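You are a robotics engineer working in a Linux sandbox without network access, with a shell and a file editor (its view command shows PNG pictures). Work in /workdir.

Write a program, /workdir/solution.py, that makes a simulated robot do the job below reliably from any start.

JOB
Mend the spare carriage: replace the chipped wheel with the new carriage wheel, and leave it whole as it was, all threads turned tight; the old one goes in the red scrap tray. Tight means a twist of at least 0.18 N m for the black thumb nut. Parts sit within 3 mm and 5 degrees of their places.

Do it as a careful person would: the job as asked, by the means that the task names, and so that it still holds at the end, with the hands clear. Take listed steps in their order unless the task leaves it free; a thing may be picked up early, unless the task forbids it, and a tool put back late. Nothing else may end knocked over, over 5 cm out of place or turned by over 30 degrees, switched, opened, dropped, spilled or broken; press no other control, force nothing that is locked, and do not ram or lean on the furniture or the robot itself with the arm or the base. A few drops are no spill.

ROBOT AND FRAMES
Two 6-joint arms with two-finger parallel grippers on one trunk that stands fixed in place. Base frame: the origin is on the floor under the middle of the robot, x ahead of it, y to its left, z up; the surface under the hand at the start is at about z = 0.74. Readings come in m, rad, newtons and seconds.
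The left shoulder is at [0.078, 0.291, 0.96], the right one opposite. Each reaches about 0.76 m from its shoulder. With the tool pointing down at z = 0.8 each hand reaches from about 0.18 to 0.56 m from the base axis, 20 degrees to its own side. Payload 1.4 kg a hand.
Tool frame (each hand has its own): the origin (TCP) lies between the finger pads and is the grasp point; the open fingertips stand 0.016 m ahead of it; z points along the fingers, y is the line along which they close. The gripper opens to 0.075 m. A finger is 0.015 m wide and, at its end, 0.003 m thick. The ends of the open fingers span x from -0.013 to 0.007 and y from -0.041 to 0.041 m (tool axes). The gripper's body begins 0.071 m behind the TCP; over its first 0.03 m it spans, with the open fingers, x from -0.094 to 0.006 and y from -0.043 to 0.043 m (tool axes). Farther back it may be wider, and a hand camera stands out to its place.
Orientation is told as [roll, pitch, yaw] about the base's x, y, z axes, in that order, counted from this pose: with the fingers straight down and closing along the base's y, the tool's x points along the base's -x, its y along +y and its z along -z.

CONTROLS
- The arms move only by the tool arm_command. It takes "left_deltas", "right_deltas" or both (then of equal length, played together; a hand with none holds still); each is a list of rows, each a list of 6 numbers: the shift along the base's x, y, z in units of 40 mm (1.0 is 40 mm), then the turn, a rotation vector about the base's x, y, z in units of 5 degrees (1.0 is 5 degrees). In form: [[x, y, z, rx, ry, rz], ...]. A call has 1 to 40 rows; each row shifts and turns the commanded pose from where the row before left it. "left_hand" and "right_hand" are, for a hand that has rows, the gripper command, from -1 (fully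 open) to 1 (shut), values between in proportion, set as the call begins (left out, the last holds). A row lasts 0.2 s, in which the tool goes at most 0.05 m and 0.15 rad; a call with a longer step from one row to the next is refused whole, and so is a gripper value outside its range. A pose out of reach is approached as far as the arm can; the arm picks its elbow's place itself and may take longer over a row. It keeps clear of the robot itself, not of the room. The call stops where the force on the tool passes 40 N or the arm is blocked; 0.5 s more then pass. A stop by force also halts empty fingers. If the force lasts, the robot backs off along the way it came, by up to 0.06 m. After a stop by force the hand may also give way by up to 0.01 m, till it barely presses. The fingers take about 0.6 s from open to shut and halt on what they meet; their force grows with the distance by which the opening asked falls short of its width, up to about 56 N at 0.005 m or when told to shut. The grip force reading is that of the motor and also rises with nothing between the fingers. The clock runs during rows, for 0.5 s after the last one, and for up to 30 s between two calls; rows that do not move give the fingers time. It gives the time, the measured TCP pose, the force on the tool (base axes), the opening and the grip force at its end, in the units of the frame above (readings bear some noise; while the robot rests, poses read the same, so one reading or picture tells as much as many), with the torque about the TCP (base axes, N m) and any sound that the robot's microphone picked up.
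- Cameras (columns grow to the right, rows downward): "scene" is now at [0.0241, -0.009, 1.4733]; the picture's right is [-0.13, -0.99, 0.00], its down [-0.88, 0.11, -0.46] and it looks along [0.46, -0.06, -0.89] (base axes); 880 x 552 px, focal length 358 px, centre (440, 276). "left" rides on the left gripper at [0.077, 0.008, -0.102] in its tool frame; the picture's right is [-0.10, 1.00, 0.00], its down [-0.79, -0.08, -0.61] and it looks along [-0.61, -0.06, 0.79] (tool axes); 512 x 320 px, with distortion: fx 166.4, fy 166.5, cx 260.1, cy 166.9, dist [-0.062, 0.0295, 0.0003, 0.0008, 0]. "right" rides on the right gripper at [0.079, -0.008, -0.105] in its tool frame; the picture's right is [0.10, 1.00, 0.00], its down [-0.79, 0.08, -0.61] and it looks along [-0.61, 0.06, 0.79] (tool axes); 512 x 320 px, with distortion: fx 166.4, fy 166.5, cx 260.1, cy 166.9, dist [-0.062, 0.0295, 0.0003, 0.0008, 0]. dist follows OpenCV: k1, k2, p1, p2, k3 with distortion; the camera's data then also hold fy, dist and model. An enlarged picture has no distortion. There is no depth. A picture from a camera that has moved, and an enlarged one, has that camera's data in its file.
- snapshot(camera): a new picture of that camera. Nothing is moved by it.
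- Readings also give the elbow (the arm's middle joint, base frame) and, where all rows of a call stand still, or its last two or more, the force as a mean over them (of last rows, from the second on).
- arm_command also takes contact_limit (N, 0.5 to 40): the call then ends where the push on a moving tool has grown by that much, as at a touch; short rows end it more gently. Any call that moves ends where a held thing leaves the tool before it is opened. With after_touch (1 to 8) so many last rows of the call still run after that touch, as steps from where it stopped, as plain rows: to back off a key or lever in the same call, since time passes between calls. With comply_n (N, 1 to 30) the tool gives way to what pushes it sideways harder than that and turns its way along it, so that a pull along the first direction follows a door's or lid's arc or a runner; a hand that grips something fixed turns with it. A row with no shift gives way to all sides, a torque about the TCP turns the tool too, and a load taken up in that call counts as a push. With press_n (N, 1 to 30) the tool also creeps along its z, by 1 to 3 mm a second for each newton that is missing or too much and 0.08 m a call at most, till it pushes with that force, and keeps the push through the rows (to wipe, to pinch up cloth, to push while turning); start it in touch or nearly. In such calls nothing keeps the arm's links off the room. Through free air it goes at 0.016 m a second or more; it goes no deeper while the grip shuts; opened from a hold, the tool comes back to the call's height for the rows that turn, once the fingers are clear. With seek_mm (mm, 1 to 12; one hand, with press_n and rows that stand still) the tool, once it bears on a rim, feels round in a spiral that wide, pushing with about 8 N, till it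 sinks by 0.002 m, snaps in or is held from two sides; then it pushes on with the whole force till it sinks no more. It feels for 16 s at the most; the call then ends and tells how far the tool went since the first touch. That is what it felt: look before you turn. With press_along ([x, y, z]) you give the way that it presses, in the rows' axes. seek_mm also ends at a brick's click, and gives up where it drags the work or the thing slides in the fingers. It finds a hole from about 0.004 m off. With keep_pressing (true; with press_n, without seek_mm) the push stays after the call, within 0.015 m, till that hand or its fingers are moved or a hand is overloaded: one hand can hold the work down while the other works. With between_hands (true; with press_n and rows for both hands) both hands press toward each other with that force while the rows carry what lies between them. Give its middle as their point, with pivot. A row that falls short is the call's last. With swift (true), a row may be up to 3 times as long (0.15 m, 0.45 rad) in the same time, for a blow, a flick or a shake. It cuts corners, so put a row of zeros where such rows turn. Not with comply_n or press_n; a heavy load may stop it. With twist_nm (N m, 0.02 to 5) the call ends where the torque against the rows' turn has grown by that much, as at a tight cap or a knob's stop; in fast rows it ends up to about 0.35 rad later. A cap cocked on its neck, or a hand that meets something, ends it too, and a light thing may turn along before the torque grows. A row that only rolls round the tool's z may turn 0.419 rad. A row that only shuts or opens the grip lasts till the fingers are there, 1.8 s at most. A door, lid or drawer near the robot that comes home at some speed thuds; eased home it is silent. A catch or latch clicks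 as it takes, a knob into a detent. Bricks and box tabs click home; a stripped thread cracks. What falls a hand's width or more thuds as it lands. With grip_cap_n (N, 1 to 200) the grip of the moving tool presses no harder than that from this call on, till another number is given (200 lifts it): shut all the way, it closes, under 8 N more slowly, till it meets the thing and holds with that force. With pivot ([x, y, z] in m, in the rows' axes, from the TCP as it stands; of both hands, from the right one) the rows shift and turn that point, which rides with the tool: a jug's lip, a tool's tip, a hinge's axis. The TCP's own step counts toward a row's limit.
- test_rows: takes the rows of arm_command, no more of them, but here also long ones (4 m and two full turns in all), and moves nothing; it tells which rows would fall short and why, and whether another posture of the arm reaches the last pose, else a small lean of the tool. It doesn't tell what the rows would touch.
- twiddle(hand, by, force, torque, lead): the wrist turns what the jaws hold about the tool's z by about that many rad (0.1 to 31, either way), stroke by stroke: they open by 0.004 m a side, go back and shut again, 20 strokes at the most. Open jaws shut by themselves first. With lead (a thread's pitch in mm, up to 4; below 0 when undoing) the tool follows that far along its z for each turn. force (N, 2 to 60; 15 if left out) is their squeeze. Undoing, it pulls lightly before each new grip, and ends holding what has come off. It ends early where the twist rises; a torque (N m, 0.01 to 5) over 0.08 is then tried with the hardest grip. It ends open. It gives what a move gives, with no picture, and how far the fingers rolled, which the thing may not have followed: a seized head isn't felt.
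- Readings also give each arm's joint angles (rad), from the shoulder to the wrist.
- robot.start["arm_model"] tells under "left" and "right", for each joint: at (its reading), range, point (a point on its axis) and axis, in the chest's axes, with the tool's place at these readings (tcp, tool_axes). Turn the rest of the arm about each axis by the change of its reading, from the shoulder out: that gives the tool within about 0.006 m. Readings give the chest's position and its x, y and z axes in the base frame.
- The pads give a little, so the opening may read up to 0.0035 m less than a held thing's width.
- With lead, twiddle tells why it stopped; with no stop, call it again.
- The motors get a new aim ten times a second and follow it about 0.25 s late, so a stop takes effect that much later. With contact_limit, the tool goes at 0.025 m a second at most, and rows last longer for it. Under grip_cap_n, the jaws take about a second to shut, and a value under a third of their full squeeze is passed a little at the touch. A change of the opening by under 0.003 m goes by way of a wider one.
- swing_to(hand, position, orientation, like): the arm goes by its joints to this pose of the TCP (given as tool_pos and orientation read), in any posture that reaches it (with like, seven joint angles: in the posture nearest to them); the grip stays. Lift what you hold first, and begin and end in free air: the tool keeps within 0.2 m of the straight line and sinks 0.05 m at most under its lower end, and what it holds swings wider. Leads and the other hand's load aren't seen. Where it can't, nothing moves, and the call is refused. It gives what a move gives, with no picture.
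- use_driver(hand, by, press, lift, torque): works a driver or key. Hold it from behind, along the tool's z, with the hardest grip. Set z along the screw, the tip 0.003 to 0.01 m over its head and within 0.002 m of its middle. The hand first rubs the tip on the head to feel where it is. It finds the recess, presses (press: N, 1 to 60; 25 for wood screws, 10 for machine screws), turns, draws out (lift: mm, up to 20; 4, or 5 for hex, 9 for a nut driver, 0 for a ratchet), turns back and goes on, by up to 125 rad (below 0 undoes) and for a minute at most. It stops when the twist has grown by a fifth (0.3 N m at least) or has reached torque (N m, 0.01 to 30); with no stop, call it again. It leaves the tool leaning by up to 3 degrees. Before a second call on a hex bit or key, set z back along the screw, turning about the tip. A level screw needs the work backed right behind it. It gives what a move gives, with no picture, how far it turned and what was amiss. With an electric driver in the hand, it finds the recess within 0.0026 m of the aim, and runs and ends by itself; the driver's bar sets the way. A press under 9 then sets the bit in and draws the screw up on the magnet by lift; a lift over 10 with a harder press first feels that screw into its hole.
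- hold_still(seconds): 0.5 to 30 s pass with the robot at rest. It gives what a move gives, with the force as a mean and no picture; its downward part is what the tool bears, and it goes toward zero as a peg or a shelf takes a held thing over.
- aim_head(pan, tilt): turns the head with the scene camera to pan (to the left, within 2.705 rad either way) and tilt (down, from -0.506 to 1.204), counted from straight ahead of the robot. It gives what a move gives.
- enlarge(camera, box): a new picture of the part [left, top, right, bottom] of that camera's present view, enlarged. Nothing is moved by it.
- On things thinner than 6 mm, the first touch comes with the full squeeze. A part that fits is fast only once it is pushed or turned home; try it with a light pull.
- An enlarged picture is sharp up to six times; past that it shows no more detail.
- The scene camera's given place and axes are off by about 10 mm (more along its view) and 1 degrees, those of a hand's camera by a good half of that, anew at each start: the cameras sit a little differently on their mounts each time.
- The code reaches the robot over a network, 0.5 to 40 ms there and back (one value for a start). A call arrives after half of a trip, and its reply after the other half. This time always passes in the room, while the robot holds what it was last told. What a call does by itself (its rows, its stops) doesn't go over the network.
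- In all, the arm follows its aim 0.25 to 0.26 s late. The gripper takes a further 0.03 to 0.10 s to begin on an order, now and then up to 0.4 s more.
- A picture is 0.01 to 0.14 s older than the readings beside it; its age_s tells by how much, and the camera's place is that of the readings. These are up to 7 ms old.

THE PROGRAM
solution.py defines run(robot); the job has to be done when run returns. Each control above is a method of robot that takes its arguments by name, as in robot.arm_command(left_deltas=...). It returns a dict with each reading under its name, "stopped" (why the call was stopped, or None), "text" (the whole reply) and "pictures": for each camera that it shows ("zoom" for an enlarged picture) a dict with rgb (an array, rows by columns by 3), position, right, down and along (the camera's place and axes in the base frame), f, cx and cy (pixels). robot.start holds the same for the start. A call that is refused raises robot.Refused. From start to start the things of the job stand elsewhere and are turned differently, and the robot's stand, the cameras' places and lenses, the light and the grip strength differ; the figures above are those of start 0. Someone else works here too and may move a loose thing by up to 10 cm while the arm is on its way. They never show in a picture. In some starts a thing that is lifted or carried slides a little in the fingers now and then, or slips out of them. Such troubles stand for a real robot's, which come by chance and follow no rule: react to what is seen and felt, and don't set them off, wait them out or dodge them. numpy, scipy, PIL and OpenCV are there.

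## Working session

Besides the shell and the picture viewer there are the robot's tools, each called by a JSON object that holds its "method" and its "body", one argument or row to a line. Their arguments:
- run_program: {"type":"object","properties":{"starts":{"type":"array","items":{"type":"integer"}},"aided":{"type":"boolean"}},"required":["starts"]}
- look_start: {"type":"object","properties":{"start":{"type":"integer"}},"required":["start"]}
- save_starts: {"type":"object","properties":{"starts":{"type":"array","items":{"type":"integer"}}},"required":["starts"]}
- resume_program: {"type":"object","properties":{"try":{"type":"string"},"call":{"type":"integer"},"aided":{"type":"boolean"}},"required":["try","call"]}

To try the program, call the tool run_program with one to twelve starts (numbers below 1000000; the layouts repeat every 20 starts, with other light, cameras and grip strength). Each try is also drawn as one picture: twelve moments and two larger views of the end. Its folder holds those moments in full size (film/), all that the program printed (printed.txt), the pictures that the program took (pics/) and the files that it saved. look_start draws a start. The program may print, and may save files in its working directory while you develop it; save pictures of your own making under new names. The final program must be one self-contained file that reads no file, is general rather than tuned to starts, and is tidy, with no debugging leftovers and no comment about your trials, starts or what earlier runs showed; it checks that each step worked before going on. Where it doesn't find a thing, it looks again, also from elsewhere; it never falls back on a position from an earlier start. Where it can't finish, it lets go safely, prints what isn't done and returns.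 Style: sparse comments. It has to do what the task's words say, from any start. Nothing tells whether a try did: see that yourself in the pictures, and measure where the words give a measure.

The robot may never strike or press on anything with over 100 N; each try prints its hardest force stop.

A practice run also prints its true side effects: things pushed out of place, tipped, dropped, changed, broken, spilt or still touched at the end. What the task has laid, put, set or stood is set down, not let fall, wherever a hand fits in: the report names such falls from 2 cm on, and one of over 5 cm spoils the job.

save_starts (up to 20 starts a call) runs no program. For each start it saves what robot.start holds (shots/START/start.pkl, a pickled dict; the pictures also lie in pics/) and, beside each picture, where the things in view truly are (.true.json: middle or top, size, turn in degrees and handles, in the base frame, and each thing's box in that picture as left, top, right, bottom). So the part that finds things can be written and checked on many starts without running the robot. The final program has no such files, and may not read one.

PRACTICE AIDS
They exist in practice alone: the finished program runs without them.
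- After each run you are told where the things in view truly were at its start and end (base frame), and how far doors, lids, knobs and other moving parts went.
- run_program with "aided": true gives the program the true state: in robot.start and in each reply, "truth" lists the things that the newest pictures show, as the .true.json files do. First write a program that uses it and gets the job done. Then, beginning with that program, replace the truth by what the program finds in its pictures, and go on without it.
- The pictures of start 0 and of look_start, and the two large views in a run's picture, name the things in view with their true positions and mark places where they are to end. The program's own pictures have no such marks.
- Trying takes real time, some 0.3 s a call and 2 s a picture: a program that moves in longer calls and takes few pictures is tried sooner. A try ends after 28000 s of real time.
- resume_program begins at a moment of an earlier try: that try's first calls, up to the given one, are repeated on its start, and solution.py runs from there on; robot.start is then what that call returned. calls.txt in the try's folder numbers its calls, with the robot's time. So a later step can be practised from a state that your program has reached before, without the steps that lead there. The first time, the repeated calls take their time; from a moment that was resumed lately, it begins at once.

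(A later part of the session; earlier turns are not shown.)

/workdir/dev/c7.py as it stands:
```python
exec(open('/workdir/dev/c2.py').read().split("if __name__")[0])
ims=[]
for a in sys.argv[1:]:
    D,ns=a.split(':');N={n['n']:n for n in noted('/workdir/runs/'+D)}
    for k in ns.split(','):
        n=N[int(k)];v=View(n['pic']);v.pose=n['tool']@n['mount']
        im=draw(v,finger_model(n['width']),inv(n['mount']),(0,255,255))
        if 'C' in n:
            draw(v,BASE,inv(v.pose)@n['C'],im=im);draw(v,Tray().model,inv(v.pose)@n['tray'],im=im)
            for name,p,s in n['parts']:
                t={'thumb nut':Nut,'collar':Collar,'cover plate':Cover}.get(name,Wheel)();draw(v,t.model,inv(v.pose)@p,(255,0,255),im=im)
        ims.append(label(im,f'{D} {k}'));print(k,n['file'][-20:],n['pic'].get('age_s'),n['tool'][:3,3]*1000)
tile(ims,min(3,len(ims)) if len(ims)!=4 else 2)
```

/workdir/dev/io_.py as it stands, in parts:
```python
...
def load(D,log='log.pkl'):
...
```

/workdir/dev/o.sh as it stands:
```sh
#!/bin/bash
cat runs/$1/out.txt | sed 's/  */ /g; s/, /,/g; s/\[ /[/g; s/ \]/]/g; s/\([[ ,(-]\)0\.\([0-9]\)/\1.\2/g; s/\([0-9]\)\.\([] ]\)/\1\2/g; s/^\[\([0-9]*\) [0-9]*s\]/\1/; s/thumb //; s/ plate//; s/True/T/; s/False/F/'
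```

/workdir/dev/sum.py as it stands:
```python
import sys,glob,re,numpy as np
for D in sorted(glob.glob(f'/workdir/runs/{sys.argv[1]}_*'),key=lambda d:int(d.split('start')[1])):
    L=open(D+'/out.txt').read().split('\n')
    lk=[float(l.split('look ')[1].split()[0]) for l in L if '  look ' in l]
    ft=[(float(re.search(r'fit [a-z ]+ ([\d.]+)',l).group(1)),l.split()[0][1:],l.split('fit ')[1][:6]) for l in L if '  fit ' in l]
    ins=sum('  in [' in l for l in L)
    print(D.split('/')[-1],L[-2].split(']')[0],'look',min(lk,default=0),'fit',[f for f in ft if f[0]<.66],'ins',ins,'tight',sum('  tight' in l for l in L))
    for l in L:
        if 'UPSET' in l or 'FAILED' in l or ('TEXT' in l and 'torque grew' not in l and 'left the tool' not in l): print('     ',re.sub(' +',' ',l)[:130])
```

{"method": "run_program", "body": {
  "starts": [21,29,30,31,32,33,34,35,36,37,38,39],
  "aided": true
}}

```text
start 21: the program ran to its end; ended at 1096 s after 498 calls; force stops 0; side effects: none; picture: runs/017_start21/film.png
truly, at the start (base frame, m): carriage wheel middle [0.494, 0.24, 0.747], turned -86.0 degrees; carriage wheel middle [0.496, -0.01, 0.779], turned -45.0 degrees; carriage wheel middle [0.547, 0.041, 0.779], turned -45.0 degrees; carriage wheel middle [0.465, 0.123, 0.779], turned -45.0 degrees; carriage cover plate middle [0.481, 0.057, 0.802], turned -45.0 degrees; black thumb nut middle [0.445, 0.092, 0.81], turned -45.0 degrees; black thumb nut middle [0.516, 0.021, 0.81], turned -45.0 degrees; chipped wheel middle [0.414, 0.072, 0.779], turned -45.0 degrees; red scrap tray top [0.656, -0.028, 0.744], turned -25.0 degrees; letter y cutout middle [0.278, 0.394, 0.748], turned -51.0 degrees; letter o cutout middle [0.332, 0.448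, 0.748], turned -50.0 degrees; letter a cutout middle [0.228, 0.444, 0.748], turned -35.0 degrees; letter c cutout middle [0.282, 0.499, 0.748], turned -57.0 degrees; letter m cutout middle [0.387, 0.503, 0.748], turned -41.0 degrees; letter g cutout middle [0.337, 0.553, 0.748], turned -54.0 degrees; short frame strip middle [0.239, 0.546, 0.746], turned 45.0 degrees
truly, at the end (base frame, m): carriage wheel middle [0.414, 0.072, 0.779], turned -84.0 degrees; carriage wheel middle [0.496, -0.01, 0.779], turned -45.0 degrees; carriage wheel middle [0.547, 0.041, 0.779], turned -45.0 degrees; carriage wheel middle [0.465, 0.123, 0.779], turned -45.0 degrees; carriage cover plate middle [0.48, 0.057, 0.802], turned -45.0 degrees; brass collar middle [0.445, 0.093, 0.797], turned -43.0 degrees; brass collar middle [0.516, 0.022, 0.797], turned -33.0 degrees; black thumb nut middle [0.445, 0.092, 0.81], turned -58.0 degrees; black thumb nut middle [0.516, 0.021, 0.81], turned -72.0 degrees; chipped wheel middle [0.663, -0.047, 0.751], turned -6.0 degrees; red scrap tray top [0.655, -0.028, 0.744], turned -25.0 degrees; letter a cutout middle [0.228, 0.444, 0.748], turned -35.0 degrees; letter c cutout middle [0.282, 0.499, 0.748], turned -57.0 degrees; letter y cutout middle [0.278, 0.394, 0.748], turned -51.0 degrees; short frame strip middle [0.239, 0.546, 0.746], turned 45.0 degrees; letter o cutout middle [0.332, 0.448, 0.748], turned -50.0 degrees
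collar: stopped in row 9 (left hand): the held thing left the tool; the commanded pose is now the measured one

start 29: the program ran to its end; ended at 1048 s after 480 calls; force stops 0; side effects: none; picture: runs/017_start29/film.png
truly, at the start (base frame, m): carriage wheel middle [0.343, -0.082, 0.747], turned 44.0 degrees; carriage wheel middle [0.461, -0.045, 0.779], turned -45.0 degrees; carriage wheel middle [0.512, 0.006, 0.779], turned -45.0 degrees; carriage wheel middle [0.43, 0.088, 0.779], turned -45.0 degrees; carriage cover plate middle [0.445, 0.021, 0.802], turned -45.0 degrees; black thumb nut middle [0.41, 0.057, 0.81], turned -45.0 degrees; black thumb nut middle [0.481, -0.014, 0.81], turned -45.0 degrees; chipped wheel middle [0.379, 0.037, 0.779], turned -45.0 degrees; red scrap tray top [0.585, 0.078, 0.744], turned 41.0 degrees; letter y cutout middle [0.243, 0.359, 0.748], turned -51.0 degrees; letter o cutout middle [0.297, 0.413, 0.748], turned -50.0 degrees; letter a cutout middle [0.192, 0.409, 0.748], turned -35.0 degrees; leaflet middle [0.604, 0.328, 0.873], turned -50.0 degrees; letter c cutout middle [0.247, 0.463, 0.748], turned -57.0 degrees; red scrap tray middle [0.585, 0.078, 0.755], turned 41.0 degrees; letter m cutout middle [0.351, 0.467, 0.748], turned -41.0 degrees
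truly, at the end (base frame, m): carriage wheel middle [0.379, 0.037, 0.779], turned 99.0 degrees; carriage wheel middle [0.461, -0.045, 0.779], turned -45.0 degrees; carriage wheel middle [0.512, 0.006, 0.779], turned -45.0 degrees; carriage wheel middle [0.43, 0.088, 0.779], turned -45.0 degrees; carriage cover plate middle [0.446, 0.021, 0.802], turned -45.0 degrees; brass collar middle [0.41, 0.057, 0.797], turned -42.0 degrees; brass collar middle [0.481, -0.015, 0.797], turned 0.0 degrees; black thumb nut middle [0.41, 0.057, 0.81], turned -46.0 degrees; black thumb nut middle [0.481, -0.014, 0.81], turned -112.0 degrees; chipped wheel middle [0.59, 0.079, 0.751], turned -68.0 degrees; red scrap tray top [0.585, 0.078, 0.744], turned 41.0 degrees; letter c cutout middle [0.247, 0.463, 0.748], turned -57.0 degrees; letter a cutout middle [0.192, 0.409, 0.748], turned -35.0 degrees; short frame strip middle [0.204, 0.511, 0.746], turned 45.0 degrees; letter o cutout middle [0.297, 0.413, 0.748], turned -50.0 degrees; letter y cutout middle [0.243, 0.359, 0.748], turned -51.0 degrees
collar: the collar has moved

start 30: the program ran to its end; ended at 1068 s after 480 calls; force stops 0; side effects: none; picture: runs/017_start30/film.png
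truly, at the start (base frame, m): carriage wheel middle [0.332, 0.212, 0.747], turned 40.0 degrees; carriage wheel middle [0.461, 0.025, 0.779], turned -45.0 degrees; carriage wheel middle [0.43, 0.158, 0.779], turned -45.0 degrees; carriage cover plate middle [0.445, 0.092, 0.802], turned -45.0 degrees; black thumb nut middle [0.41, 0.127, 0.81], turned -45.0 degrees; black thumb nut middle [0.481, 0.057, 0.81], turned -45.0 degrees; chipped wheel middle [0.379, 0.107, 0.779], turned -45.0 degrees; red scrap tray top [0.591, -0.052, 0.744], turned -46.0 degrees; letter y cutout middle [0.243, 0.429, 0.748], turned -51.0 degrees; red scrap tray middle [0.591, -0.052, 0.755], turned -46.0 degrees; letter o cutout middle [0.297, 0.484, 0.748], turned -50.0 degrees; letter a cutout middle [0.192, 0.479, 0.748], turned -35.0 degrees; letter c cutout middle [0.247, 0.534, 0.748], turned -57.0 degrees; letter m cutout middle [0.351, 0.538, 0.748], turned -41.0 degrees
truly, at the end (base frame, m): carriage wheel middle [0.379, 0.107, 0.779], turned 69.0 degrees; carriage wheel middle [0.461, 0.025, 0.779], turned -45.0 degrees; carriage wheel middle [0.512, 0.076, 0.779], turned -45.0 degrees; carriage wheel middle [0.43, 0.158, 0.779], turned -45.0 degrees; carriage cover plate middle [0.445, 0.091, 0.802], turned -45.0 degrees; brass collar middle [0.409, 0.127, 0.797], turned -45.0 degrees; black thumb nut middle [0.41, 0.127, 0.81], turned -45.0 degrees; black thumb nut middle [0.481, 0.057, 0.81], turned -41.0 degrees; chipped wheel middle [0.601, -0.062, 0.751], turned -174.0 degrees; red scrap tray top [0.591, -0.051, 0.744], turned -46.0 degrees; letter y cutout middle [0.243, 0.429, 0.748], turned -51.0 degrees; letter a cutout middle [0.192, 0.479, 0.748], turned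 -35.0 degrees; letter o cutout middle [0.297, 0.484, 0.748], turned -50.0 degrees; letter c cutout middle [0.247, 0.534, 0.748], turned -57.0 degrees; short frame strip middle [0.204, 0.581, 0.746], turned 45.0 degrees; letter m cutout middle [0.351, 0.538, 0.748], turned -41.0 degrees

start 31: the program ran to its end; ended at 1065 s after 484 calls; force stops 0; side effects: none; picture: runs/017_start31/film.png
truly, at the start (base frame, m): carriage wheel middle [0.501, 0.233, 0.747], turned -14.0 degrees; carriage wheel middle [0.461, -0.045, 0.779], turned -45.0 degrees; carriage wheel middle [0.43, 0.088, 0.779], turned -45.0 degrees; carriage cover plate middle [0.445, 0.021, 0.802], turned -45.0 degrees; black thumb nut middle [0.41, 0.057, 0.81], turned -45.0 degrees; black thumb nut middle [0.481, -0.014, 0.81], turned -45.0 degrees; chipped wheel middle [0.379, 0.037, 0.779], turned -45.0 degrees; red scrap tray top [0.588, -0.114, 0.744], turned -39.0 degrees; letter y cutout middle [0.243, 0.359, 0.748], turned -51.0 degrees; letter o cutout middle [0.297, 0.413, 0.748], turned -50.0 degrees; letter a cutout middle [0.192, 0.409, 0.748], turned -35.0 degrees; red scrap tray middle [0.588, -0.114, 0.755], turned -39.0 degrees; letter c cutout middle [0.247, 0.463, 0.748], turned -57.0 degrees; letter m cutout middle [0.351, 0.467, 0.748], turned -41.0 degrees
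truly, at the end (base frame, m): carriage wheel middle [0.379, 0.037, 0.779], turned -17.0 degrees; carriage wheel middle [0.461, -0.045, 0.779], turned -45.0 degrees; carriage wheel middle [0.512, 0.006, 0.779], turned -45.0 degrees; carriage wheel middle [0.43, 0.088, 0.779], turned -45.0 degrees; carriage cover plate middle [0.445, 0.021, 0.802], turned -45.0 degrees; brass collar middle [0.41, 0.057, 0.797], turned -43.0 degrees; brass collar middle [0.481, -0.015, 0.797], turned -42.0 degrees; black thumb nut middle [0.41, 0.057, 0.81], turned -55.0 degrees; black thumb nut middle [0.481, -0.014, 0.81], turned -110.0 degrees; chipped wheel middle [0.602, -0.131, 0.751], turned -164.0 degrees; red scrap tray top [0.588, -0.114, 0.744], turned -39.0 degrees; letter a cutout middle [0.192, 0.409, 0.748], turned -35.0 degrees; letter c cutout middle [0.247, 0.463, 0.748], turned -57.0 degrees; short frame strip middle [0.204, 0.511, 0.746], turned 45.0 degrees; letter y cutout middle [0.243, 0.359, 0.748], turned -51.0 degrees; letter o cutout middle [0.297, 0.413, 0.748], turned -50.0 degrees
thumb nut: the thumb nut has moved

start 32: the program ran to its end; ended at 902 s after 427 calls; force stops 10, the hardest at 44 N; side effects: none; picture: runs/017_start32/film.png
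truly, at the start (base frame, m): carriage wheel middle [0.543, 0.288, 0.747], turned 133.0 degrees; carriage wheel middle [0.496, 0.061, 0.779], turned -45.0 degrees; carriage wheel middle [0.465, 0.194, 0.779], turned -45.0 degrees; carriage cover plate middle [0.481, 0.127, 0.802], turned -45.0 degrees; black thumb nut middle [0.445, 0.163, 0.81], turned -45.0 degrees; black thumb nut middle [0.516, 0.092, 0.81], turned -45.0 degrees; chipped wheel middle [0.414, 0.143, 0.779], turned -45.0 degrees; red scrap tray top [0.717, 0.083, 0.744], turned -53.0 degrees; letter y cutout middle [0.278, 0.465, 0.748], turned -51.0 degrees; letter o cutout middle [0.332, 0.519, 0.748], turned -50.0 degrees; letter a cutout middle [0.228, 0.515, 0.748], turned -35.0 degrees; letter c cutout middle [0.282, 0.569, 0.748], turned -57.0 degrees; letter m cutout middle [0.387, 0.574, 0.748], turned -41.0 degrees; letter g cutout middle [0.336, 0.624, 0.748], turned -54.0 degrees; short frame strip middle [0.239, 0.617, 0.746], turned 45.0 degrees; knurled steel nut middle [0.414, 0.647, 0.748], turned -135.0 degrees
truly, at the end (base frame, m): carriage wheel middle [0.415, 0.143, 0.779], turned 139.0 degrees; carriage wheel middle [0.496, 0.061, 0.779], turned -45.0 degrees; carriage wheel middle [0.547, 0.112, 0.779], turned -45.0 degrees; carriage wheel middle [0.465, 0.194, 0.779], turned -45.0 degrees; carriage cover plate middle [0.481, 0.128, 0.802], turned -45.0 degrees; brass collar middle [0.445, 0.163, 0.798], turned -46.0 degrees; brass collar middle [0.517, 0.092, 0.797], turned -45.0 degrees; black thumb nut middle [0.391, 0.32, 0.748], turned -20.0 degrees; black thumb nut middle [0.516, 0.092, 0.81], turned -43.0 degrees; chipped wheel middle [0.71, 0.094, 0.751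], turned -85.0 degrees; red scrap tray top [0.717, 0.083, 0.744], turned -53.0 degrees; letter a cutout middle [0.228, 0.515, 0.748], turned -35.0 degrees; letter y cutout middle [0.278, 0.465, 0.748], turned -51.0 degrees; letter c cutout middle [0.282, 0.569, 0.748], turned -57.0 degrees; letter o cutout middle [0.332, 0.519, 0.748], turned -50.0 degrees; short frame strip middle [0.239, 0.617, 0.746], turned 45.0 degrees
cover plate: stopped in row 13 (left hand): the held thing left the tool; the commanded pose is now the measured one
thumb nut: the thumb nut has moved
thumb nut: stopped in row 8 (left hand): the force on the tool passed its limit at 42 N (the readings are from after the stop); the commanded pose is now the measured one
thumb nut: stopped in row 7 (left hand): the force on the tool passed its limit at 42 N (the readings are from after the stop); the commanded pose is now the measured one
thumb nut: stopped in row 8 (left hand): the force on the tool passed its limit at 43 N (the readings are from after the stop); the commanded pose is now the measured one
thumb nut: stopped in row 8 (left hand): the force on the tool passed its limit at 44 N (the readings are from after the stop); the commanded pose is now the measured one
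thumb nut: stopped in row 8 (left hand): the force on the tool passed its limit at 40 N (the readings are from after the stop); the commanded pose is now the measured one
thumb nut: stopped in row 9 (left hand): the force on the tool passed its limit at 42 N (the readings are from after the stop); the commanded pose is now the measured one
thumb nut: stopped in row 7 (left hand): the force on the tool passed its limit at 43 N (the readings are from after the stop); the commanded pose is now the measured one
thumb nut: stopped in row 8 (left hand): the force on the tool passed its limit at 43 N (the readings are from after the stop); the commanded pose is now the measured one
thumb nut: stopped in row 8 (left hand): the force on the tool passed its limit at 43 N (the readings are from after the stop); the commanded pose is now the measured one
Stopped: the thumb nut did not get to its place. Not done: screw a thumb nut tight.

start 33: the program ran to its end; ended at 1312 s after 628 calls; force stops 0; side effects: none; picture: runs/017_start33/film.png
truly, at the start (base frame, m): carriage wheel middle [0.516, 0.215, 0.747], turned 85.0 degrees; carriage wheel middle [0.461, -0.045, 0.779], turned -45.0 degrees; carriage wheel middle [0.512, 0.006, 0.779], turned -45.0 degrees; carriage wheel middle [0.43, 0.088, 0.779], turned -45.0 degrees; carriage cover plate middle [0.445, 0.021, 0.802], turned -45.0 degrees; black thumb nut middle [0.41, 0.057, 0.81], turned -45.0 degrees; black thumb nut middle [0.481, -0.014, 0.81], turned -45.0 degrees; chipped wheel middle [0.379, 0.037, 0.779], turned -45.0 degrees; red scrap tray top [0.584, -0.149, 0.744], turned -52.0 degrees; letter c cutout middle [0.247, 0.463, 0.748], turned -57.0 degrees; letter g cutout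 middle [0.301, 0.518, 0.748], turned -54.0 degrees; short frame strip middle [0.204, 0.511, 0.746], turned 45.0 degrees; letter o cutout middle [0.297, 0.413, 0.748], turned -50.0 degrees; letter a cutout middle [0.192, 0.409, 0.748], turned -35.0 degrees; letter m cutout middle [0.351, 0.467, 0.748], turned -41.0 degrees; letter y cutout middle [0.243, 0.359, 0.748], turned -51.0 degrees
truly, at the end (base frame, m): carriage wheel middle [0.379, 0.037, 0.779], turned 97.0 degrees; carriage wheel middle [0.461, -0.045, 0.779], turned -45.0 degrees; carriage wheel middle [0.512, 0.006, 0.779], turned -45.0 degrees; carriage wheel middle [0.43, 0.088, 0.779], turned -45.0 degrees; carriage cover plate middle [0.445, 0.022, 0.802], turned -45.0 degrees; brass collar middle [0.409, 0.057, 0.797], turned -41.0 degrees; brass collar middle [0.48, -0.013, 0.797], turned -38.0 degrees; black thumb nut middle [0.41, 0.057, 0.81], turned -54.0 degrees; black thumb nut middle [0.481, -0.014, 0.81], turned -55.0 degrees; chipped wheel middle [0.606, -0.161, 0.751], turned 168.0 degrees; red scrap tray top [0.584, -0.149, 0.744], turned -52.0 degrees; letter c cutout middle [0.247, 0.463, 0.748], turned -57.0 degrees; short frame strip middle [0.204, 0.511, 0.746], turned 45.0 degrees; letter a cutout middle [0.192, 0.409, 0.748], turned -35.0 degrees; letter o cutout middle [0.297, 0.413, 0.748], turned -50.0 degrees; letter g cutout middle [0.301, 0.518, 0.748], turned -54.0 degrees

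start 34: the program ran to its end; ended at 1114 s after 505 calls; force stops 0; side effects: none; picture: runs/017_start34/film.png
truly, at the start (base frame, m): carriage wheel middle [0.534, 0.115, 0.747], turned -163.0 degrees; carriage wheel middle [0.461, -0.045, 0.779], turned -45.0 degrees; carriage wheel middle [0.512, 0.006, 0.779], turned -45.0 degrees; carriage wheel middle [0.43, 0.088, 0.779], turned -45.0 degrees; carriage cover plate middle [0.445, 0.021, 0.802], turned -45.0 degrees; black thumb nut middle [0.41, 0.057, 0.81], turned -45.0 degrees; black thumb nut middle [0.481, -0.014, 0.81], turned -45.0 degrees; chipped wheel middle [0.379, 0.037, 0.779], turned -45.0 degrees; red scrap tray top [0.594, -0.13, 0.744], turned -62.0 degrees; letter y cutout middle [0.243, 0.359, 0.748], turned -51.0 degrees; letter o cutout middle [0.297, 0.413, 0.748], turned -50.0 degrees; red scrap tray middle [0.594, -0.13, 0.755], turned -62.0 degrees; letter a cutout middle [0.192, 0.409, 0.748], turned -35.0 degrees; letter c cutout middle [0.247, 0.463, 0.748], turned -57.0 degrees; letter m cutout middle [0.351, 0.467, 0.748], turned -41.0 degrees; letter g cutout middle [0.301, 0.518, 0.748], turned -54.0 degrees
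truly, at the end (base frame, m): carriage wheel middle [0.379, 0.037, 0.779], turned -140.0 degrees; carriage wheel middle [0.461, -0.045, 0.779], turned -45.0 degrees; carriage wheel middle [0.512, 0.006, 0.779], turned -45.0 degrees; carriage wheel middle [0.43, 0.088, 0.779], turned -45.0 degrees; carriage cover plate middle [0.445, 0.021, 0.802], turned -45.0 degrees; brass collar middle [0.409, 0.057, 0.797], turned -45.0 degrees; black thumb nut middle [0.41, 0.057, 0.81], turned -54.0 degrees; black thumb nut middle [0.481, -0.014, 0.81], turned -60.0 degrees; chipped wheel middle [0.613, -0.132, 0.751], turned -165.0 degrees; red scrap tray top [0.594, -0.13, 0.744], turned -62.0 degrees; letter c cutout middle [0.247, 0.463, 0.748], turned -57.0 degrees; short frame strip middle [0.204, 0.511, 0.746], turned 45.0 degrees; letter a cutout middle [0.192, 0.409, 0.748], turned -35.0 degrees; letter g cutout middle [0.301, 0.518, 0.748], turned -54.0 degrees; letter o cutout middle [0.297, 0.413, 0.748], turned -50.0 degrees; letter y cutout middle [0.243, 0.359, 0.748], turned -51.0 degrees

start 35: the program ran to its end; ended at 993 s after 426 calls; force stops 0; side effects: none; picture: runs/017_start35/film.png
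truly, at the start (base frame, m): carriage wheel middle [0.239, 0.166, 0.747], turned -144.0 degrees; carriage wheel middle [0.426, -0.01, 0.779], turned -45.0 degrees; carriage wheel middle [0.477, 0.041, 0.779], turned -45.0 degrees; carriage wheel middle [0.395, 0.123, 0.779], turned -45.0 degrees; carriage cover plate middle [0.41, 0.057, 0.802], turned -45.0 degrees; black thumb nut middle [0.375, 0.092, 0.81], turned -45.0 degrees; black thumb nut middle [0.445, 0.021, 0.81], turned -45.0 degrees; chipped wheel middle [0.344, 0.072, 0.779], turned -45.0 degrees; red scrap tray top [0.544, 0.137, 0.744], turned 129.0 degrees; letter y cutout middle [0.207, 0.394, 0.748], turned -51.0 degrees; letter o cutout middle [0.262, 0.448, 0.748], turned -50.0 degrees; red scrap tray middle [0.544, 0.137, 0.755], turned 129.0 degrees; letter a cutout middle [0.157, 0.444, 0.748], turned -35.0 degrees; letter m cutout middle [0.316, 0.503, 0.748], turned -41.0 degrees; leaflet middle [0.636, 0.389, 0.873], turned -62.0 degrees; letter c cutout middle [0.211, 0.499, 0.748], turned -57.0 degrees
truly, at the end (base frame, m): carriage wheel middle [0.344, 0.072, 0.779], turned -76.0 degrees; carriage wheel middle [0.426, -0.01, 0.779], turned -45.0 degrees; carriage wheel middle [0.477, 0.041, 0.779], turned -45.0 degrees; carriage wheel middle [0.395, 0.123, 0.779], turned -45.0 degrees; carriage cover plate middle [0.411, 0.057, 0.802], turned -45.0 degrees; brass collar middle [0.375, 0.092, 0.797], turned -44.0 degrees; brass collar middle [0.446, 0.022, 0.797], turned -43.0 degrees; black thumb nut middle [0.375, 0.092, 0.81], turned -57.0 degrees; black thumb nut middle [0.445, 0.021, 0.81], turned -58.0 degrees; chipped wheel middle [0.54, 0.141, 0.751], turned -46.0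 degrees; red scrap tray top [0.544, 0.137, 0.744], turned 129.0 degrees; letter c cutout middle [0.211, 0.499, 0.748], turned -57.0 degrees; letter a cutout middle [0.157, 0.444, 0.748], turned -35.0 degrees; letter o cutout middle [0.262, 0.448, 0.748], turned -50.0 degrees; letter y cutout middle [0.207, 0.394, 0.748], turned -51.0 degrees; short frame strip middle [0.168, 0.546, 0.746], turned 45.0 degrees

start 36: the program ran to its end; ended at 478 s after 219 calls; force stops 0; side effects: none; picture: runs/017_start36/film.png
truly, at the start (base frame, m): carriage wheel middle [0.358, 0.354, 0.747], turned -137.0 degrees; carriage wheel middle [0.461, 0.026, 0.779], turned -45.0 degrees; carriage wheel middle [0.512, 0.076, 0.779], turned -45.0 degrees; carriage wheel middle [0.43, 0.158, 0.779], turned -45.0 degrees; carriage cover plate middle [0.445, 0.092, 0.802], turned -45.0 degrees; black thumb nut middle [0.41, 0.127, 0.81], turned -45.0 degrees; black thumb nut middle [0.481, 0.057, 0.81], turned -45.0 degrees; chipped wheel middle [0.379, 0.108, 0.779], turned -45.0 degrees; red scrap tray top [0.666, 0.028, 0.744], turned -77.0 degrees; letter y cutout middle [0.242, 0.429, 0.748], turned -51.0 degrees; letter o cutout middle [0.297, 0.484, 0.748], turned -50.0 degrees; letter a cutout middle [0.192, 0.479, 0.748], turned -35.0 degrees; letter m cutout middle [0.351, 0.538, 0.748], turned -41.0 degrees; letter c cutout middle [0.247, 0.534, 0.748], turned -57.0 degrees; letter g cutout middle [0.301, 0.588, 0.748], turned -54.0 degrees
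truly, at the end (base frame, m): carriage wheel middle [0.358, 0.354, 0.747], turned -137.0 degrees; carriage wheel middle [0.461, 0.026, 0.779], turned -45.0 degrees; carriage wheel middle [0.512, 0.076, 0.779], turned -45.0 degrees; carriage wheel middle [0.43, 0.158, 0.779], turned -45.0 degrees; carriage cover plate middle [0.48, 0.309, 0.755], turned -45.0 degrees; brass collar middle [0.416, 0.407, 0.744], turned -3.0 degrees; brass collar middle [0.336, 0.278, 0.744], turned -48.0 degrees; black thumb nut middle [0.39, 0.253, 0.748], turned -45.0 degrees; black thumb nut middle [0.34, 0.217, 0.748], turned -54.0 degrees; chipped wheel middle [0.682, 0.021, 0.751], turned -59.0 degrees; red scrap tray top [0.666, 0.028, 0.744], turned -77.0 degrees; letter a cutout middle [0.192, 0.479, 0.748], turned -35.0 degrees; letter y cutout middle [0.242, 0.429, 0.748], turned -51.0 degrees; letter c cutout middle [0.247, 0.534, 0.748], turned -57.0 degrees; letter o cutout middle [0.297, 0.484, 0.748], turned -50.0 degrees; short frame strip middle [0.204, 0.581, 0.746], turned 45.0 degrees
new wheel: the new wheel has moved
Stopped: the new wheel was not found. Not done: fit a new wheel; fit a cover plate; fit a collar; fit a collar; screw a thumb nut tight; screw a thumb nut tight.

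start 37: the program ran to its end; ended at 1232 s after 578 calls; force stops 0; side effects: none; picture: runs/017_start37/film.png
truly, at the start (base frame, m): carriage wheel middle [0.387, 0.157, 0.747], turned 32.0 degrees; carriage wheel middle [0.496, -0.01, 0.779], turned -45.0 degrees; carriage wheel middle [0.547, 0.041, 0.779], turned -45.0 degrees; carriage wheel middle [0.465, 0.123, 0.779], turned -45.0 degrees; carriage cover plate middle [0.481, 0.057, 0.802], turned -45.0 degrees; black thumb nut middle [0.445, 0.092, 0.81], turned -45.0 degrees; black thumb nut middle [0.516, 0.021, 0.81], turned -45.0 degrees; chipped wheel middle [0.414, 0.072, 0.779], turned -45.0 degrees; red scrap tray top [0.701, -0.002, 0.744], turned -66.0 degrees; letter y cutout middle [0.278, 0.394, 0.748], turned -51.0 degrees; letter o cutout middle [0.332, 0.448, 0.748], turned -50.0 degrees; letter a cutout middle [0.228, 0.444, 0.748], turned -35.0 degrees; letter c cutout middle [0.282, 0.499, 0.748], turned -57.0 degrees; letter m cutout middle [0.387, 0.503, 0.748], turned -41.0 degrees; letter g cutout middle [0.337, 0.553, 0.748], turned -54.0 degrees; short frame strip middle [0.239, 0.546, 0.746], turned 45.0 degrees
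truly, at the end (base frame, m): carriage wheel middle [0.414, 0.072, 0.779], turned 49.0 degrees; carriage wheel middle [0.496, -0.01, 0.779], turned -45.0 degrees; carriage wheel middle [0.547, 0.041, 0.779], turned -45.0 degrees; carriage wheel middle [0.465, 0.123, 0.779], turned -45.0 degrees; carriage cover plate middle [0.48, 0.056, 0.802], turned -45.0 degrees; brass collar middle [0.445, 0.092, 0.797], turned -44.0 degrees; black thumb nut middle [0.445, 0.092, 0.81], turned -60.0 degrees; black thumb nut middle [0.516, 0.021, 0.81], turned -92.0 degrees; chipped wheel middle [0.692, 0.023, 0.751], turned -83.0 degrees; red scrap tray top [0.701, -0.002, 0.744], turned -66.0 degrees; letter a cutout middle [0.228, 0.444, 0.748], turned -35.0 degrees; letter y cutout middle [0.278, 0.394, 0.748], turned -51.0 degrees; letter c cutout middle [0.282, 0.499, 0.748], turned -57.0 degrees; short frame strip middle [0.239, 0.546, 0.746], turned 45.0 degrees; letter o cutout middle [0.332, 0.448, 0.748], turned -50.0 degrees; letter g cutout middle [0.337, 0.553, 0.748], turned -54.0 degrees
thumb nut: stopped in row 23 (left hand): the held thing left the tool; the commanded pose is now the measured one
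thumb nut: the thumb nut has moved
thumb nut: the place on the table is taken
thumb nut: stopped in row 1 (left hand): the held thing left the tool; the commanded pose is now the measured one
cover plate: stopped in row 10 (left hand): the held thing left the tool; the commanded pose is now the measured one

start 38: the program ran to its end; ended at 1108 s after 491 calls; force stops 0; side effects: none; picture: runs/017_start38/film.png
truly, at the start (base frame, m): carriage wheel middle [0.278, 0.152, 0.747], turned -2.0 degrees; carriage wheel middle [0.461, 0.026, 0.779], turned -45.0 degrees; carriage wheel middle [0.43, 0.158, 0.779], turned -45.0 degrees; carriage cover plate middle [0.445, 0.092, 0.802], turned -45.0 degrees; black thumb nut middle [0.41, 0.127, 0.81], turned -45.0 degrees; black thumb nut middle [0.481, 0.057, 0.81], turned -45.0 degrees; chipped wheel middle [0.379, 0.108, 0.779], turned -45.0 degrees; red scrap tray top [0.711, 0.029, 0.744], turned -44.0 degrees; letter y cutout middle [0.242, 0.429, 0.748], turned -51.0 degrees; letter o cutout middle [0.297, 0.484, 0.748], turned -50.0 degrees; letter a cutout middle [0.192, 0.479, 0.748], turned -35.0 degrees; letter c cutout middle [0.247, 0.534, 0.748], turned -57.0 degrees; letter m cutout middle [0.351, 0.538, 0.748], turned -41.0 degrees; letter g cutout middle [0.301, 0.588, 0.748], turned -54.0 degrees; short frame strip middle [0.204, 0.581, 0.746], turned 45.0 degrees
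truly, at the end (base frame, m): carriage wheel middle [0.379, 0.107, 0.779], turned 55.0 degrees; carriage wheel middle [0.461, 0.026, 0.779], turned -45.0 degrees; carriage wheel middle [0.512, 0.076, 0.779], turned -45.0 degrees; carriage wheel middle [0.43, 0.158, 0.779], turned -45.0 degrees; carriage cover plate middle [0.445, 0.092, 0.802], turned -45.0 degrees; brass collar middle [0.409, 0.128, 0.797], turned -44.0 degrees; black thumb nut middle [0.41, 0.127, 0.81], turned -39.0 degrees; black thumb nut middle [0.481, 0.057, 0.81], turned -44.0 degrees; chipped wheel middle [0.713, 0.002, 0.751], turned -175.0 degrees; red scrap tray top [0.711, 0.029, 0.744], turned -44.0 degrees; letter a cutout middle [0.192, 0.479, 0.748], turned -35.0 degrees; letter y cutout middle [0.242, 0.429, 0.748], turned -51.0 degrees; letter c cutout middle [0.247, 0.534, 0.748], turned -57.0 degrees; letter o cutout middle [0.297, 0.484, 0.748], turned -50.0 degrees; short frame strip middle [0.204, 0.581, 0.746], turned 45.0 degrees; letter g cutout middle [0.301, 0.588, 0.748], turned -54.0 degrees
thumb nut: stopped in row 17 (left hand): the held thing left the tool; the commanded pose is now the measured one
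collar: the collar has moved

start 39: the program ran to its end; ended at 1119 s after 501 calls; force stops 0; side effects: none; picture: runs/017_start39/film.png
truly, at the start (base frame, m): carriage wheel middle [0.483, 0.242, 0.747], turned -6.0 degrees; carriage wheel middle [0.426, -0.01, 0.779], turned -45.0 degrees; carriage wheel middle [0.477, 0.041, 0.779], turned -45.0 degrees; carriage wheel middle [0.395, 0.123, 0.779], turned -45.0 degrees; carriage cover plate middle [0.41, 0.057, 0.802], turned -45.0 degrees; black thumb nut middle [0.375, 0.092, 0.81], turned -45.0 degrees; black thumb nut middle [0.445, 0.021, 0.81], turned -45.0 degrees; chipped wheel middle [0.344, 0.072, 0.779], turned -45.0 degrees; red scrap tray top [0.553, -0.092, 0.744], turned -37.0 degrees; letter y cutout middle [0.207, 0.394, 0.748], turned -51.0 degrees; letter o cutout middle [0.262, 0.448, 0.748], turned -50.0 degrees; letter m cutout middle [0.316, 0.503, 0.748], turned -41.0 degrees; letter a cutout middle [0.157, 0.444, 0.748], turned -35.0 degrees; leaflet middle [0.675, 0.351, 0.873], turned -50.0 degrees; letter c cutout middle [0.211, 0.499, 0.748], turned -57.0 degrees; red scrap tray middle [0.553, -0.092, 0.755], turned -37.0 degrees
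truly, at the end (base frame, m): carriage wheel middle [0.344, 0.072, 0.779], turned -8.0 degrees; carriage wheel middle [0.426, -0.01, 0.779], turned -45.0 degrees; carriage wheel middle [0.477, 0.041, 0.779], turned -45.0 degrees; carriage wheel middle [0.395, 0.123, 0.779], turned -45.0 degrees; carriage cover plate middle [0.41, 0.056, 0.802], turned -45.0 degrees; brass collar middle [0.374, 0.092, 0.797], turned -44.0 degrees; black thumb nut middle [0.375, 0.092, 0.81], turned -90.0 degrees; black thumb nut middle [0.445, 0.021, 0.81], turned -33.0 degrees; chipped wheel middle [0.564, -0.097, 0.751], turned -157.0 degrees; red scrap tray top [0.552, -0.091, 0.744], turned -37.0 degrees; letter c cutout middle [0.211, 0.499, 0.748], turned -57.0 degrees; letter y cutout middle [0.207, 0.394, 0.748], turned -51.0 degrees; letter o cutout middle [0.262, 0.448, 0.748], turned -50.0 degrees; short frame strip middle [0.168, 0.546, 0.746], turned 45.0 degrees; letter g cutout middle [0.266, 0.553, 0.748], turned -54.0 degrees; letter m cutout middle [0.316, 0.503, 0.748], turned -41.0 degrees
collar: stopped in row 18 (left hand): the held thing left the tool; the commanded pose is now the measured one
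collar: the collar has moved
cover plate: stopped in row 15 (left hand): the held thing left the tool; the commanded pose is now the measured one
```

```bash
cd /workdir; python3 dev/sum.py 017 | cut -c1-200 | grep -v 'force on the tool'; bash dev/o.sh 017_start32 | tail -75 | head -40 | cut -c1-150; echo; bash dev/o.sh 017_start36 | tail -22 | head -10 | cut -c1-150
```

```text
017_start21 [494 1089s look 0.9 fit [(0.16, '185', 'chippe')] ins 10 tight 2
      [241 532s] UPSET stopped in row 9 (left hand): the held thing left the tool; the commanded pose is now the measured one
017_start29 [476 1040s look 0.91 fit [(0.01, '242', 'collar'), (0.0, '245', 'collar'), (0.0, '247', 'collar')] ins 11 tight 2
      [242 522s] UPSET the collar has moved
017_start30 [476 1060s look 0.88 fit [] ins 10 tight 2
017_start31 [480 1058s look 0.79 fit [(0.08, '261', 'thumb '), (0.0, '264', 'thumb '), (0.0, '266', 'thumb '), (0.6, '281', 'thumb ')] ins 10 tight 2
      [261 564s] UPSET the thumb nut has moved
017_start32 [423 894s look 0.9 fit [(0.47, '177', 'chippe'), (0.33, '213', 'cover '), (0.23, '216', 'cover '), (0.0, '373', 'thumb '), (0.0, '376', 'thumb '), (0.0, '378', 'thumb ')] ins 10 tight 1
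      [209 471s] UPSET stopped in row 13 (left hand): the held thing left the tool; the commanded pose is now the measured one
      [373 816s] UPSET the thumb nut has moved
      [422 892s] FAILED the thumb nut did not get to its place Traceback (most recent call last):
017_start33 [624 1304s look 0.77 fit [(0.18, '255', 'chippe')] ins 13 tight 2
017_start34 [501 1107s look 0.88 fit [(0.15, '184', 'chippe')] ins 11 tight 2
017_start35 [422 985s look 0.86 fit [] ins 12 tight 2
017_start36  look 0.88 fit [(0.37, '189', 'new wh'), (0.34, '192', 'new wh'), (0.37, '194', 'new wh'), (0.33, '207', 'new wh'), (0.3, '211', 'new wh'), (0.28, '215', 'new wh')] ins 0 tight 0
      [189 434s] UPSET the new wheel has moved
      [215 470s] FAILED the new wheel was not found Traceback (most recent call last):
017_start37 [574 1225s look 0.89 fit [(0.24, '122', 'thumb '), (0.38, '124', 'thumb '), (0.39, '128', 'thumb '), (0.28, '130', 'thumb '), (0.33, '135', 'thumb '), (0.38, '138', 'thumb '), (0.18, '141'
      [119 320s] UPSET stopped in row 23 (left hand): the held thing left the tool; the commanded pose is now the measured one
      [136 349s] TEXT arm_command ["left hand out of reach, approached as far as the arm can: row 15 (row 15: the arm would meet the rob
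      [138 354s] UPSET the thumb nut has moved
      [189 442s] UPSET the place on the table is taken
      [191 444s] UPSET stopped in row 1 (left hand): the held thing left the tool; the commanded pose is now the measured one
      [306 636s] UPSET stopped in row 10 (left hand): the held thing left the tool; the commanded pose is now the measured one
017_start38 [487 1100s look 0.89 fit [(0.0, '66', 'thumb '), (0.0, '68', 'thumb '), (0.0, '252', 'collar'), (0.0, '255', 'collar'), (0.0, '257', 'collar')] ins 12 tight 2
      [63 177s] UPSET stopped in row 17 (left hand): the held thing left the tool; the commanded pose is now the measured one
      [252 547s] UPSET the collar has moved
017_start39 [497 1111s look 0.9 fit [(0.36, '167', 'collar'), (0.55, '169', 'collar'), (0.49, '171', 'collar')] ins 11 tight 2
      [164 388s] UPSET stopped in row 18 (left hand): the held thing left the tool; the commanded pose is now the measured one
      [171 399s] UPSET the collar has moved
      [183 420s] UPSET stopped in row 15 (left hand): the held thing left the tool; the commanded pose is now the measured one
310 started 5.5 [-1.4 -1.4 7.4] .0267
314 look .94 [.2 -.8 .8 3.5 4.7 2.9]
315 fit nut .87 [1.6 .2 -.4 -.6 -.2 -.9] T
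315 at nut F [518.2 89.9 809] err [.1 -.5 -.7] tilt 0
320 do 0 6.4 [.6 -2.1 6.7] -1.5 .0272 .01 -.02
323 do 1 5.8 [.3 -4 4.2] -1.5 .0265 .02 .02
326 do 2 5.2 [.1 -4.2 3.8] -1.5 .026 .06 .01
329 do 3 4.6 [.5 -3.9 4.5] -1.5 .0265 .04 -.01
332 do 4 4.0 [.5 -3.5 3.8] -1.51 .027 .04 -.06
335 do 5 3.4 [.7 -4.2 .7] -1.51 .0269 .03 -.07
338 do 6 2.8 [.4 -3.7 3.4] -1.5 .026 .06 .0
341 do 7 2.2 [.7 -4.8 3] -1.5 .026 .05 -.04
344 do 8 1.6 [.5 -4.8 1.3] -1.51 .0267 .04 -.08
347 do 9 1.0 [.7 -4.6 .8] -1.51 .0272 .05 -.09
350 do 10 .4 [.5 -6.6 .3] -1.5 .0262 .04 -.01
353 TEXT arm_command ['stopped in row 26 (left hand): the torque grew by the amount asked; the commanded pose is now the measured one'] stopped in row
353 do 11 0 [1.6 -6.7 -.6] -1.43 .026 -.04 -.08
365 tight [26 30 27 31 34 48]
370 look .93 [-.6 -.9 -1.7 -3.5 -.1 -5.9]
371 fit nut .89 [.4 -.3 -7.5 .3 -.6 -.4] T
371 at nut T [518.6 89.6 801.5] err [.4 -.8 -.2] tilt 0
371 STEP screw a nut tight
373 fit nut .0 [0 0 0 -0 0 0] F
373 UPSET the nut has moved
376 fit nut .0 [0 0 0 -0 0 0] F
378 fit nut .0 [0 0 0 -0 0 0] F
382 look .93 [.5 2 1.4 -.8 -4.3 7.5]
383 fit nut .99 [14.8 -14.8 -1.7 -.1 -1.1 -.9] T
383 at nut F [517.9 89.9 802.4] err [-.2 -.6 .7] tilt 0
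385 look .93 [.7 .9 -.1 .9 1 -2]
386 fit nut .91 [.7 -.4 -.6 -0 -1.1 -1.5] T
386 at nut F [518.6 89.5 801.8] err [.4 -.9 .1] tilt 0
390 landed [0 0 -.4] [-1.3 .3 -.1]
391 gripped .0269
393 TEXT arm_command ['stopped in row 8 (left hand): the force on the tool passed its limit at 42 N (the readings are from after the stop); the comman
393 UPSET stopped in row 8 (left hand): the force on the tool passed its limit at 42 N (the readings are from after the stop); the commanded pose is n
395 TEXT arm_command ['stopped in row 7 (left hand): the force on the tool passed its limit at 42 N (the readings are from after the stop); the comman
395 UPSET stopped in row 7 (left hand): the force on the tool passed its limit at 42 N (the readings are from after the stop); the commanded pose is n
397 TEXT arm_command ['stopped in row 8 (left hand): the force on the tool passed its limit at 43 N (the readings are from after the stop); the comman
397 UPSET stopped in row 8 (left hand): the force on the tool passed its limit at 43 N (the readings are from after the stop); the commanded pose is n

187 STEP fit a new wheel
189 fit new wheel .37 [-9.2 -2 6.6 0 .2 -0] F
189 UPSET the new wheel has moved
192 fit new wheel .34 [-12.2 -6.1 15.6 -.1 -.1 0] F
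194 fit new wheel .37 [-11.8 -2.2 11.2 -.2 -.1 0] F
207 fit new wheel .33 [12 -20.9 -7.7 .2 .4 0] T
211 fit new wheel .3 [10.7 -5.3 -5.7 -0 .2 0] T
215 fit new wheel .28 [-1.5 7.6 4.6 -.3 0 0] T
215 FAILED the new wheel was not found Traceback (most recent call last):
 File "solution.py",line 1342,in run
```

```bash
cd /workdir && python3 dev/c7.py 017_start36:189,192,194,207,211,215; python3 - <<'E'
import pickle,numpy as np
np.set_printoptions(precision=3,suppress=True)
N=pickle.load(open('/workdir/runs/017_start36/notes.pkl','rb'))
for n in N:
    if n['n'] in(189,207): print([(p[0],p[1][:3,3]) for p in n['parts'] if not p[2]],n['C'][:3,3])
E
```

```text
189 36/pics/228_zoom.png 0.035 [311.02 479.67 799.34]
192 36/pics/231_zoom.png 0.048 [312.82 478.56 839.36]
194 36/pics/233_zoom.png 0.051 [280.31 456.27 904.91]
207 36/pics/247_zoom.png 0.033 [518.84  69.33 905.19]
211 36/pics/251_zoom.png 0.043 [517.93  56.27 906.2 ]
215 36/pics/255_zoom.png 0.037 [521.3   50.86 905.9 ]
[('thumb nut', array([0.396, 0.244, 0.739])), ('thumb nut', array([0.345, 0.211, 0.738])), ('collar', array([0.421, 0.403, 0.739])), ('collar', array([0.341, 0.272, 0.738])), ('cover plate', array([0.486, 0.301, 0.738])), ('chipped wheel', array([0.689, 0.011, 0.748])), ('new wheel', array([0.311, 0.483, 0.74 ]))] [0.45  0.084 0.74 ]
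[('thumb nut', array([0.396, 0.244, 0.739])), ('thumb nut', array([0.345, 0.211, 0.738])), ('collar', array([0.421, 0.403, 0.739])), ('collar', array([0.341, 0.272, 0.738])), ('cover plate', array([0.486, 0.301, 0.738])), ('chipped wheel', array([0.689, 0.011, 0.748])), ('new wheel', array([0.311, 0.483, 0.74 ]))] [0.45  0.084 0.74 ]
```

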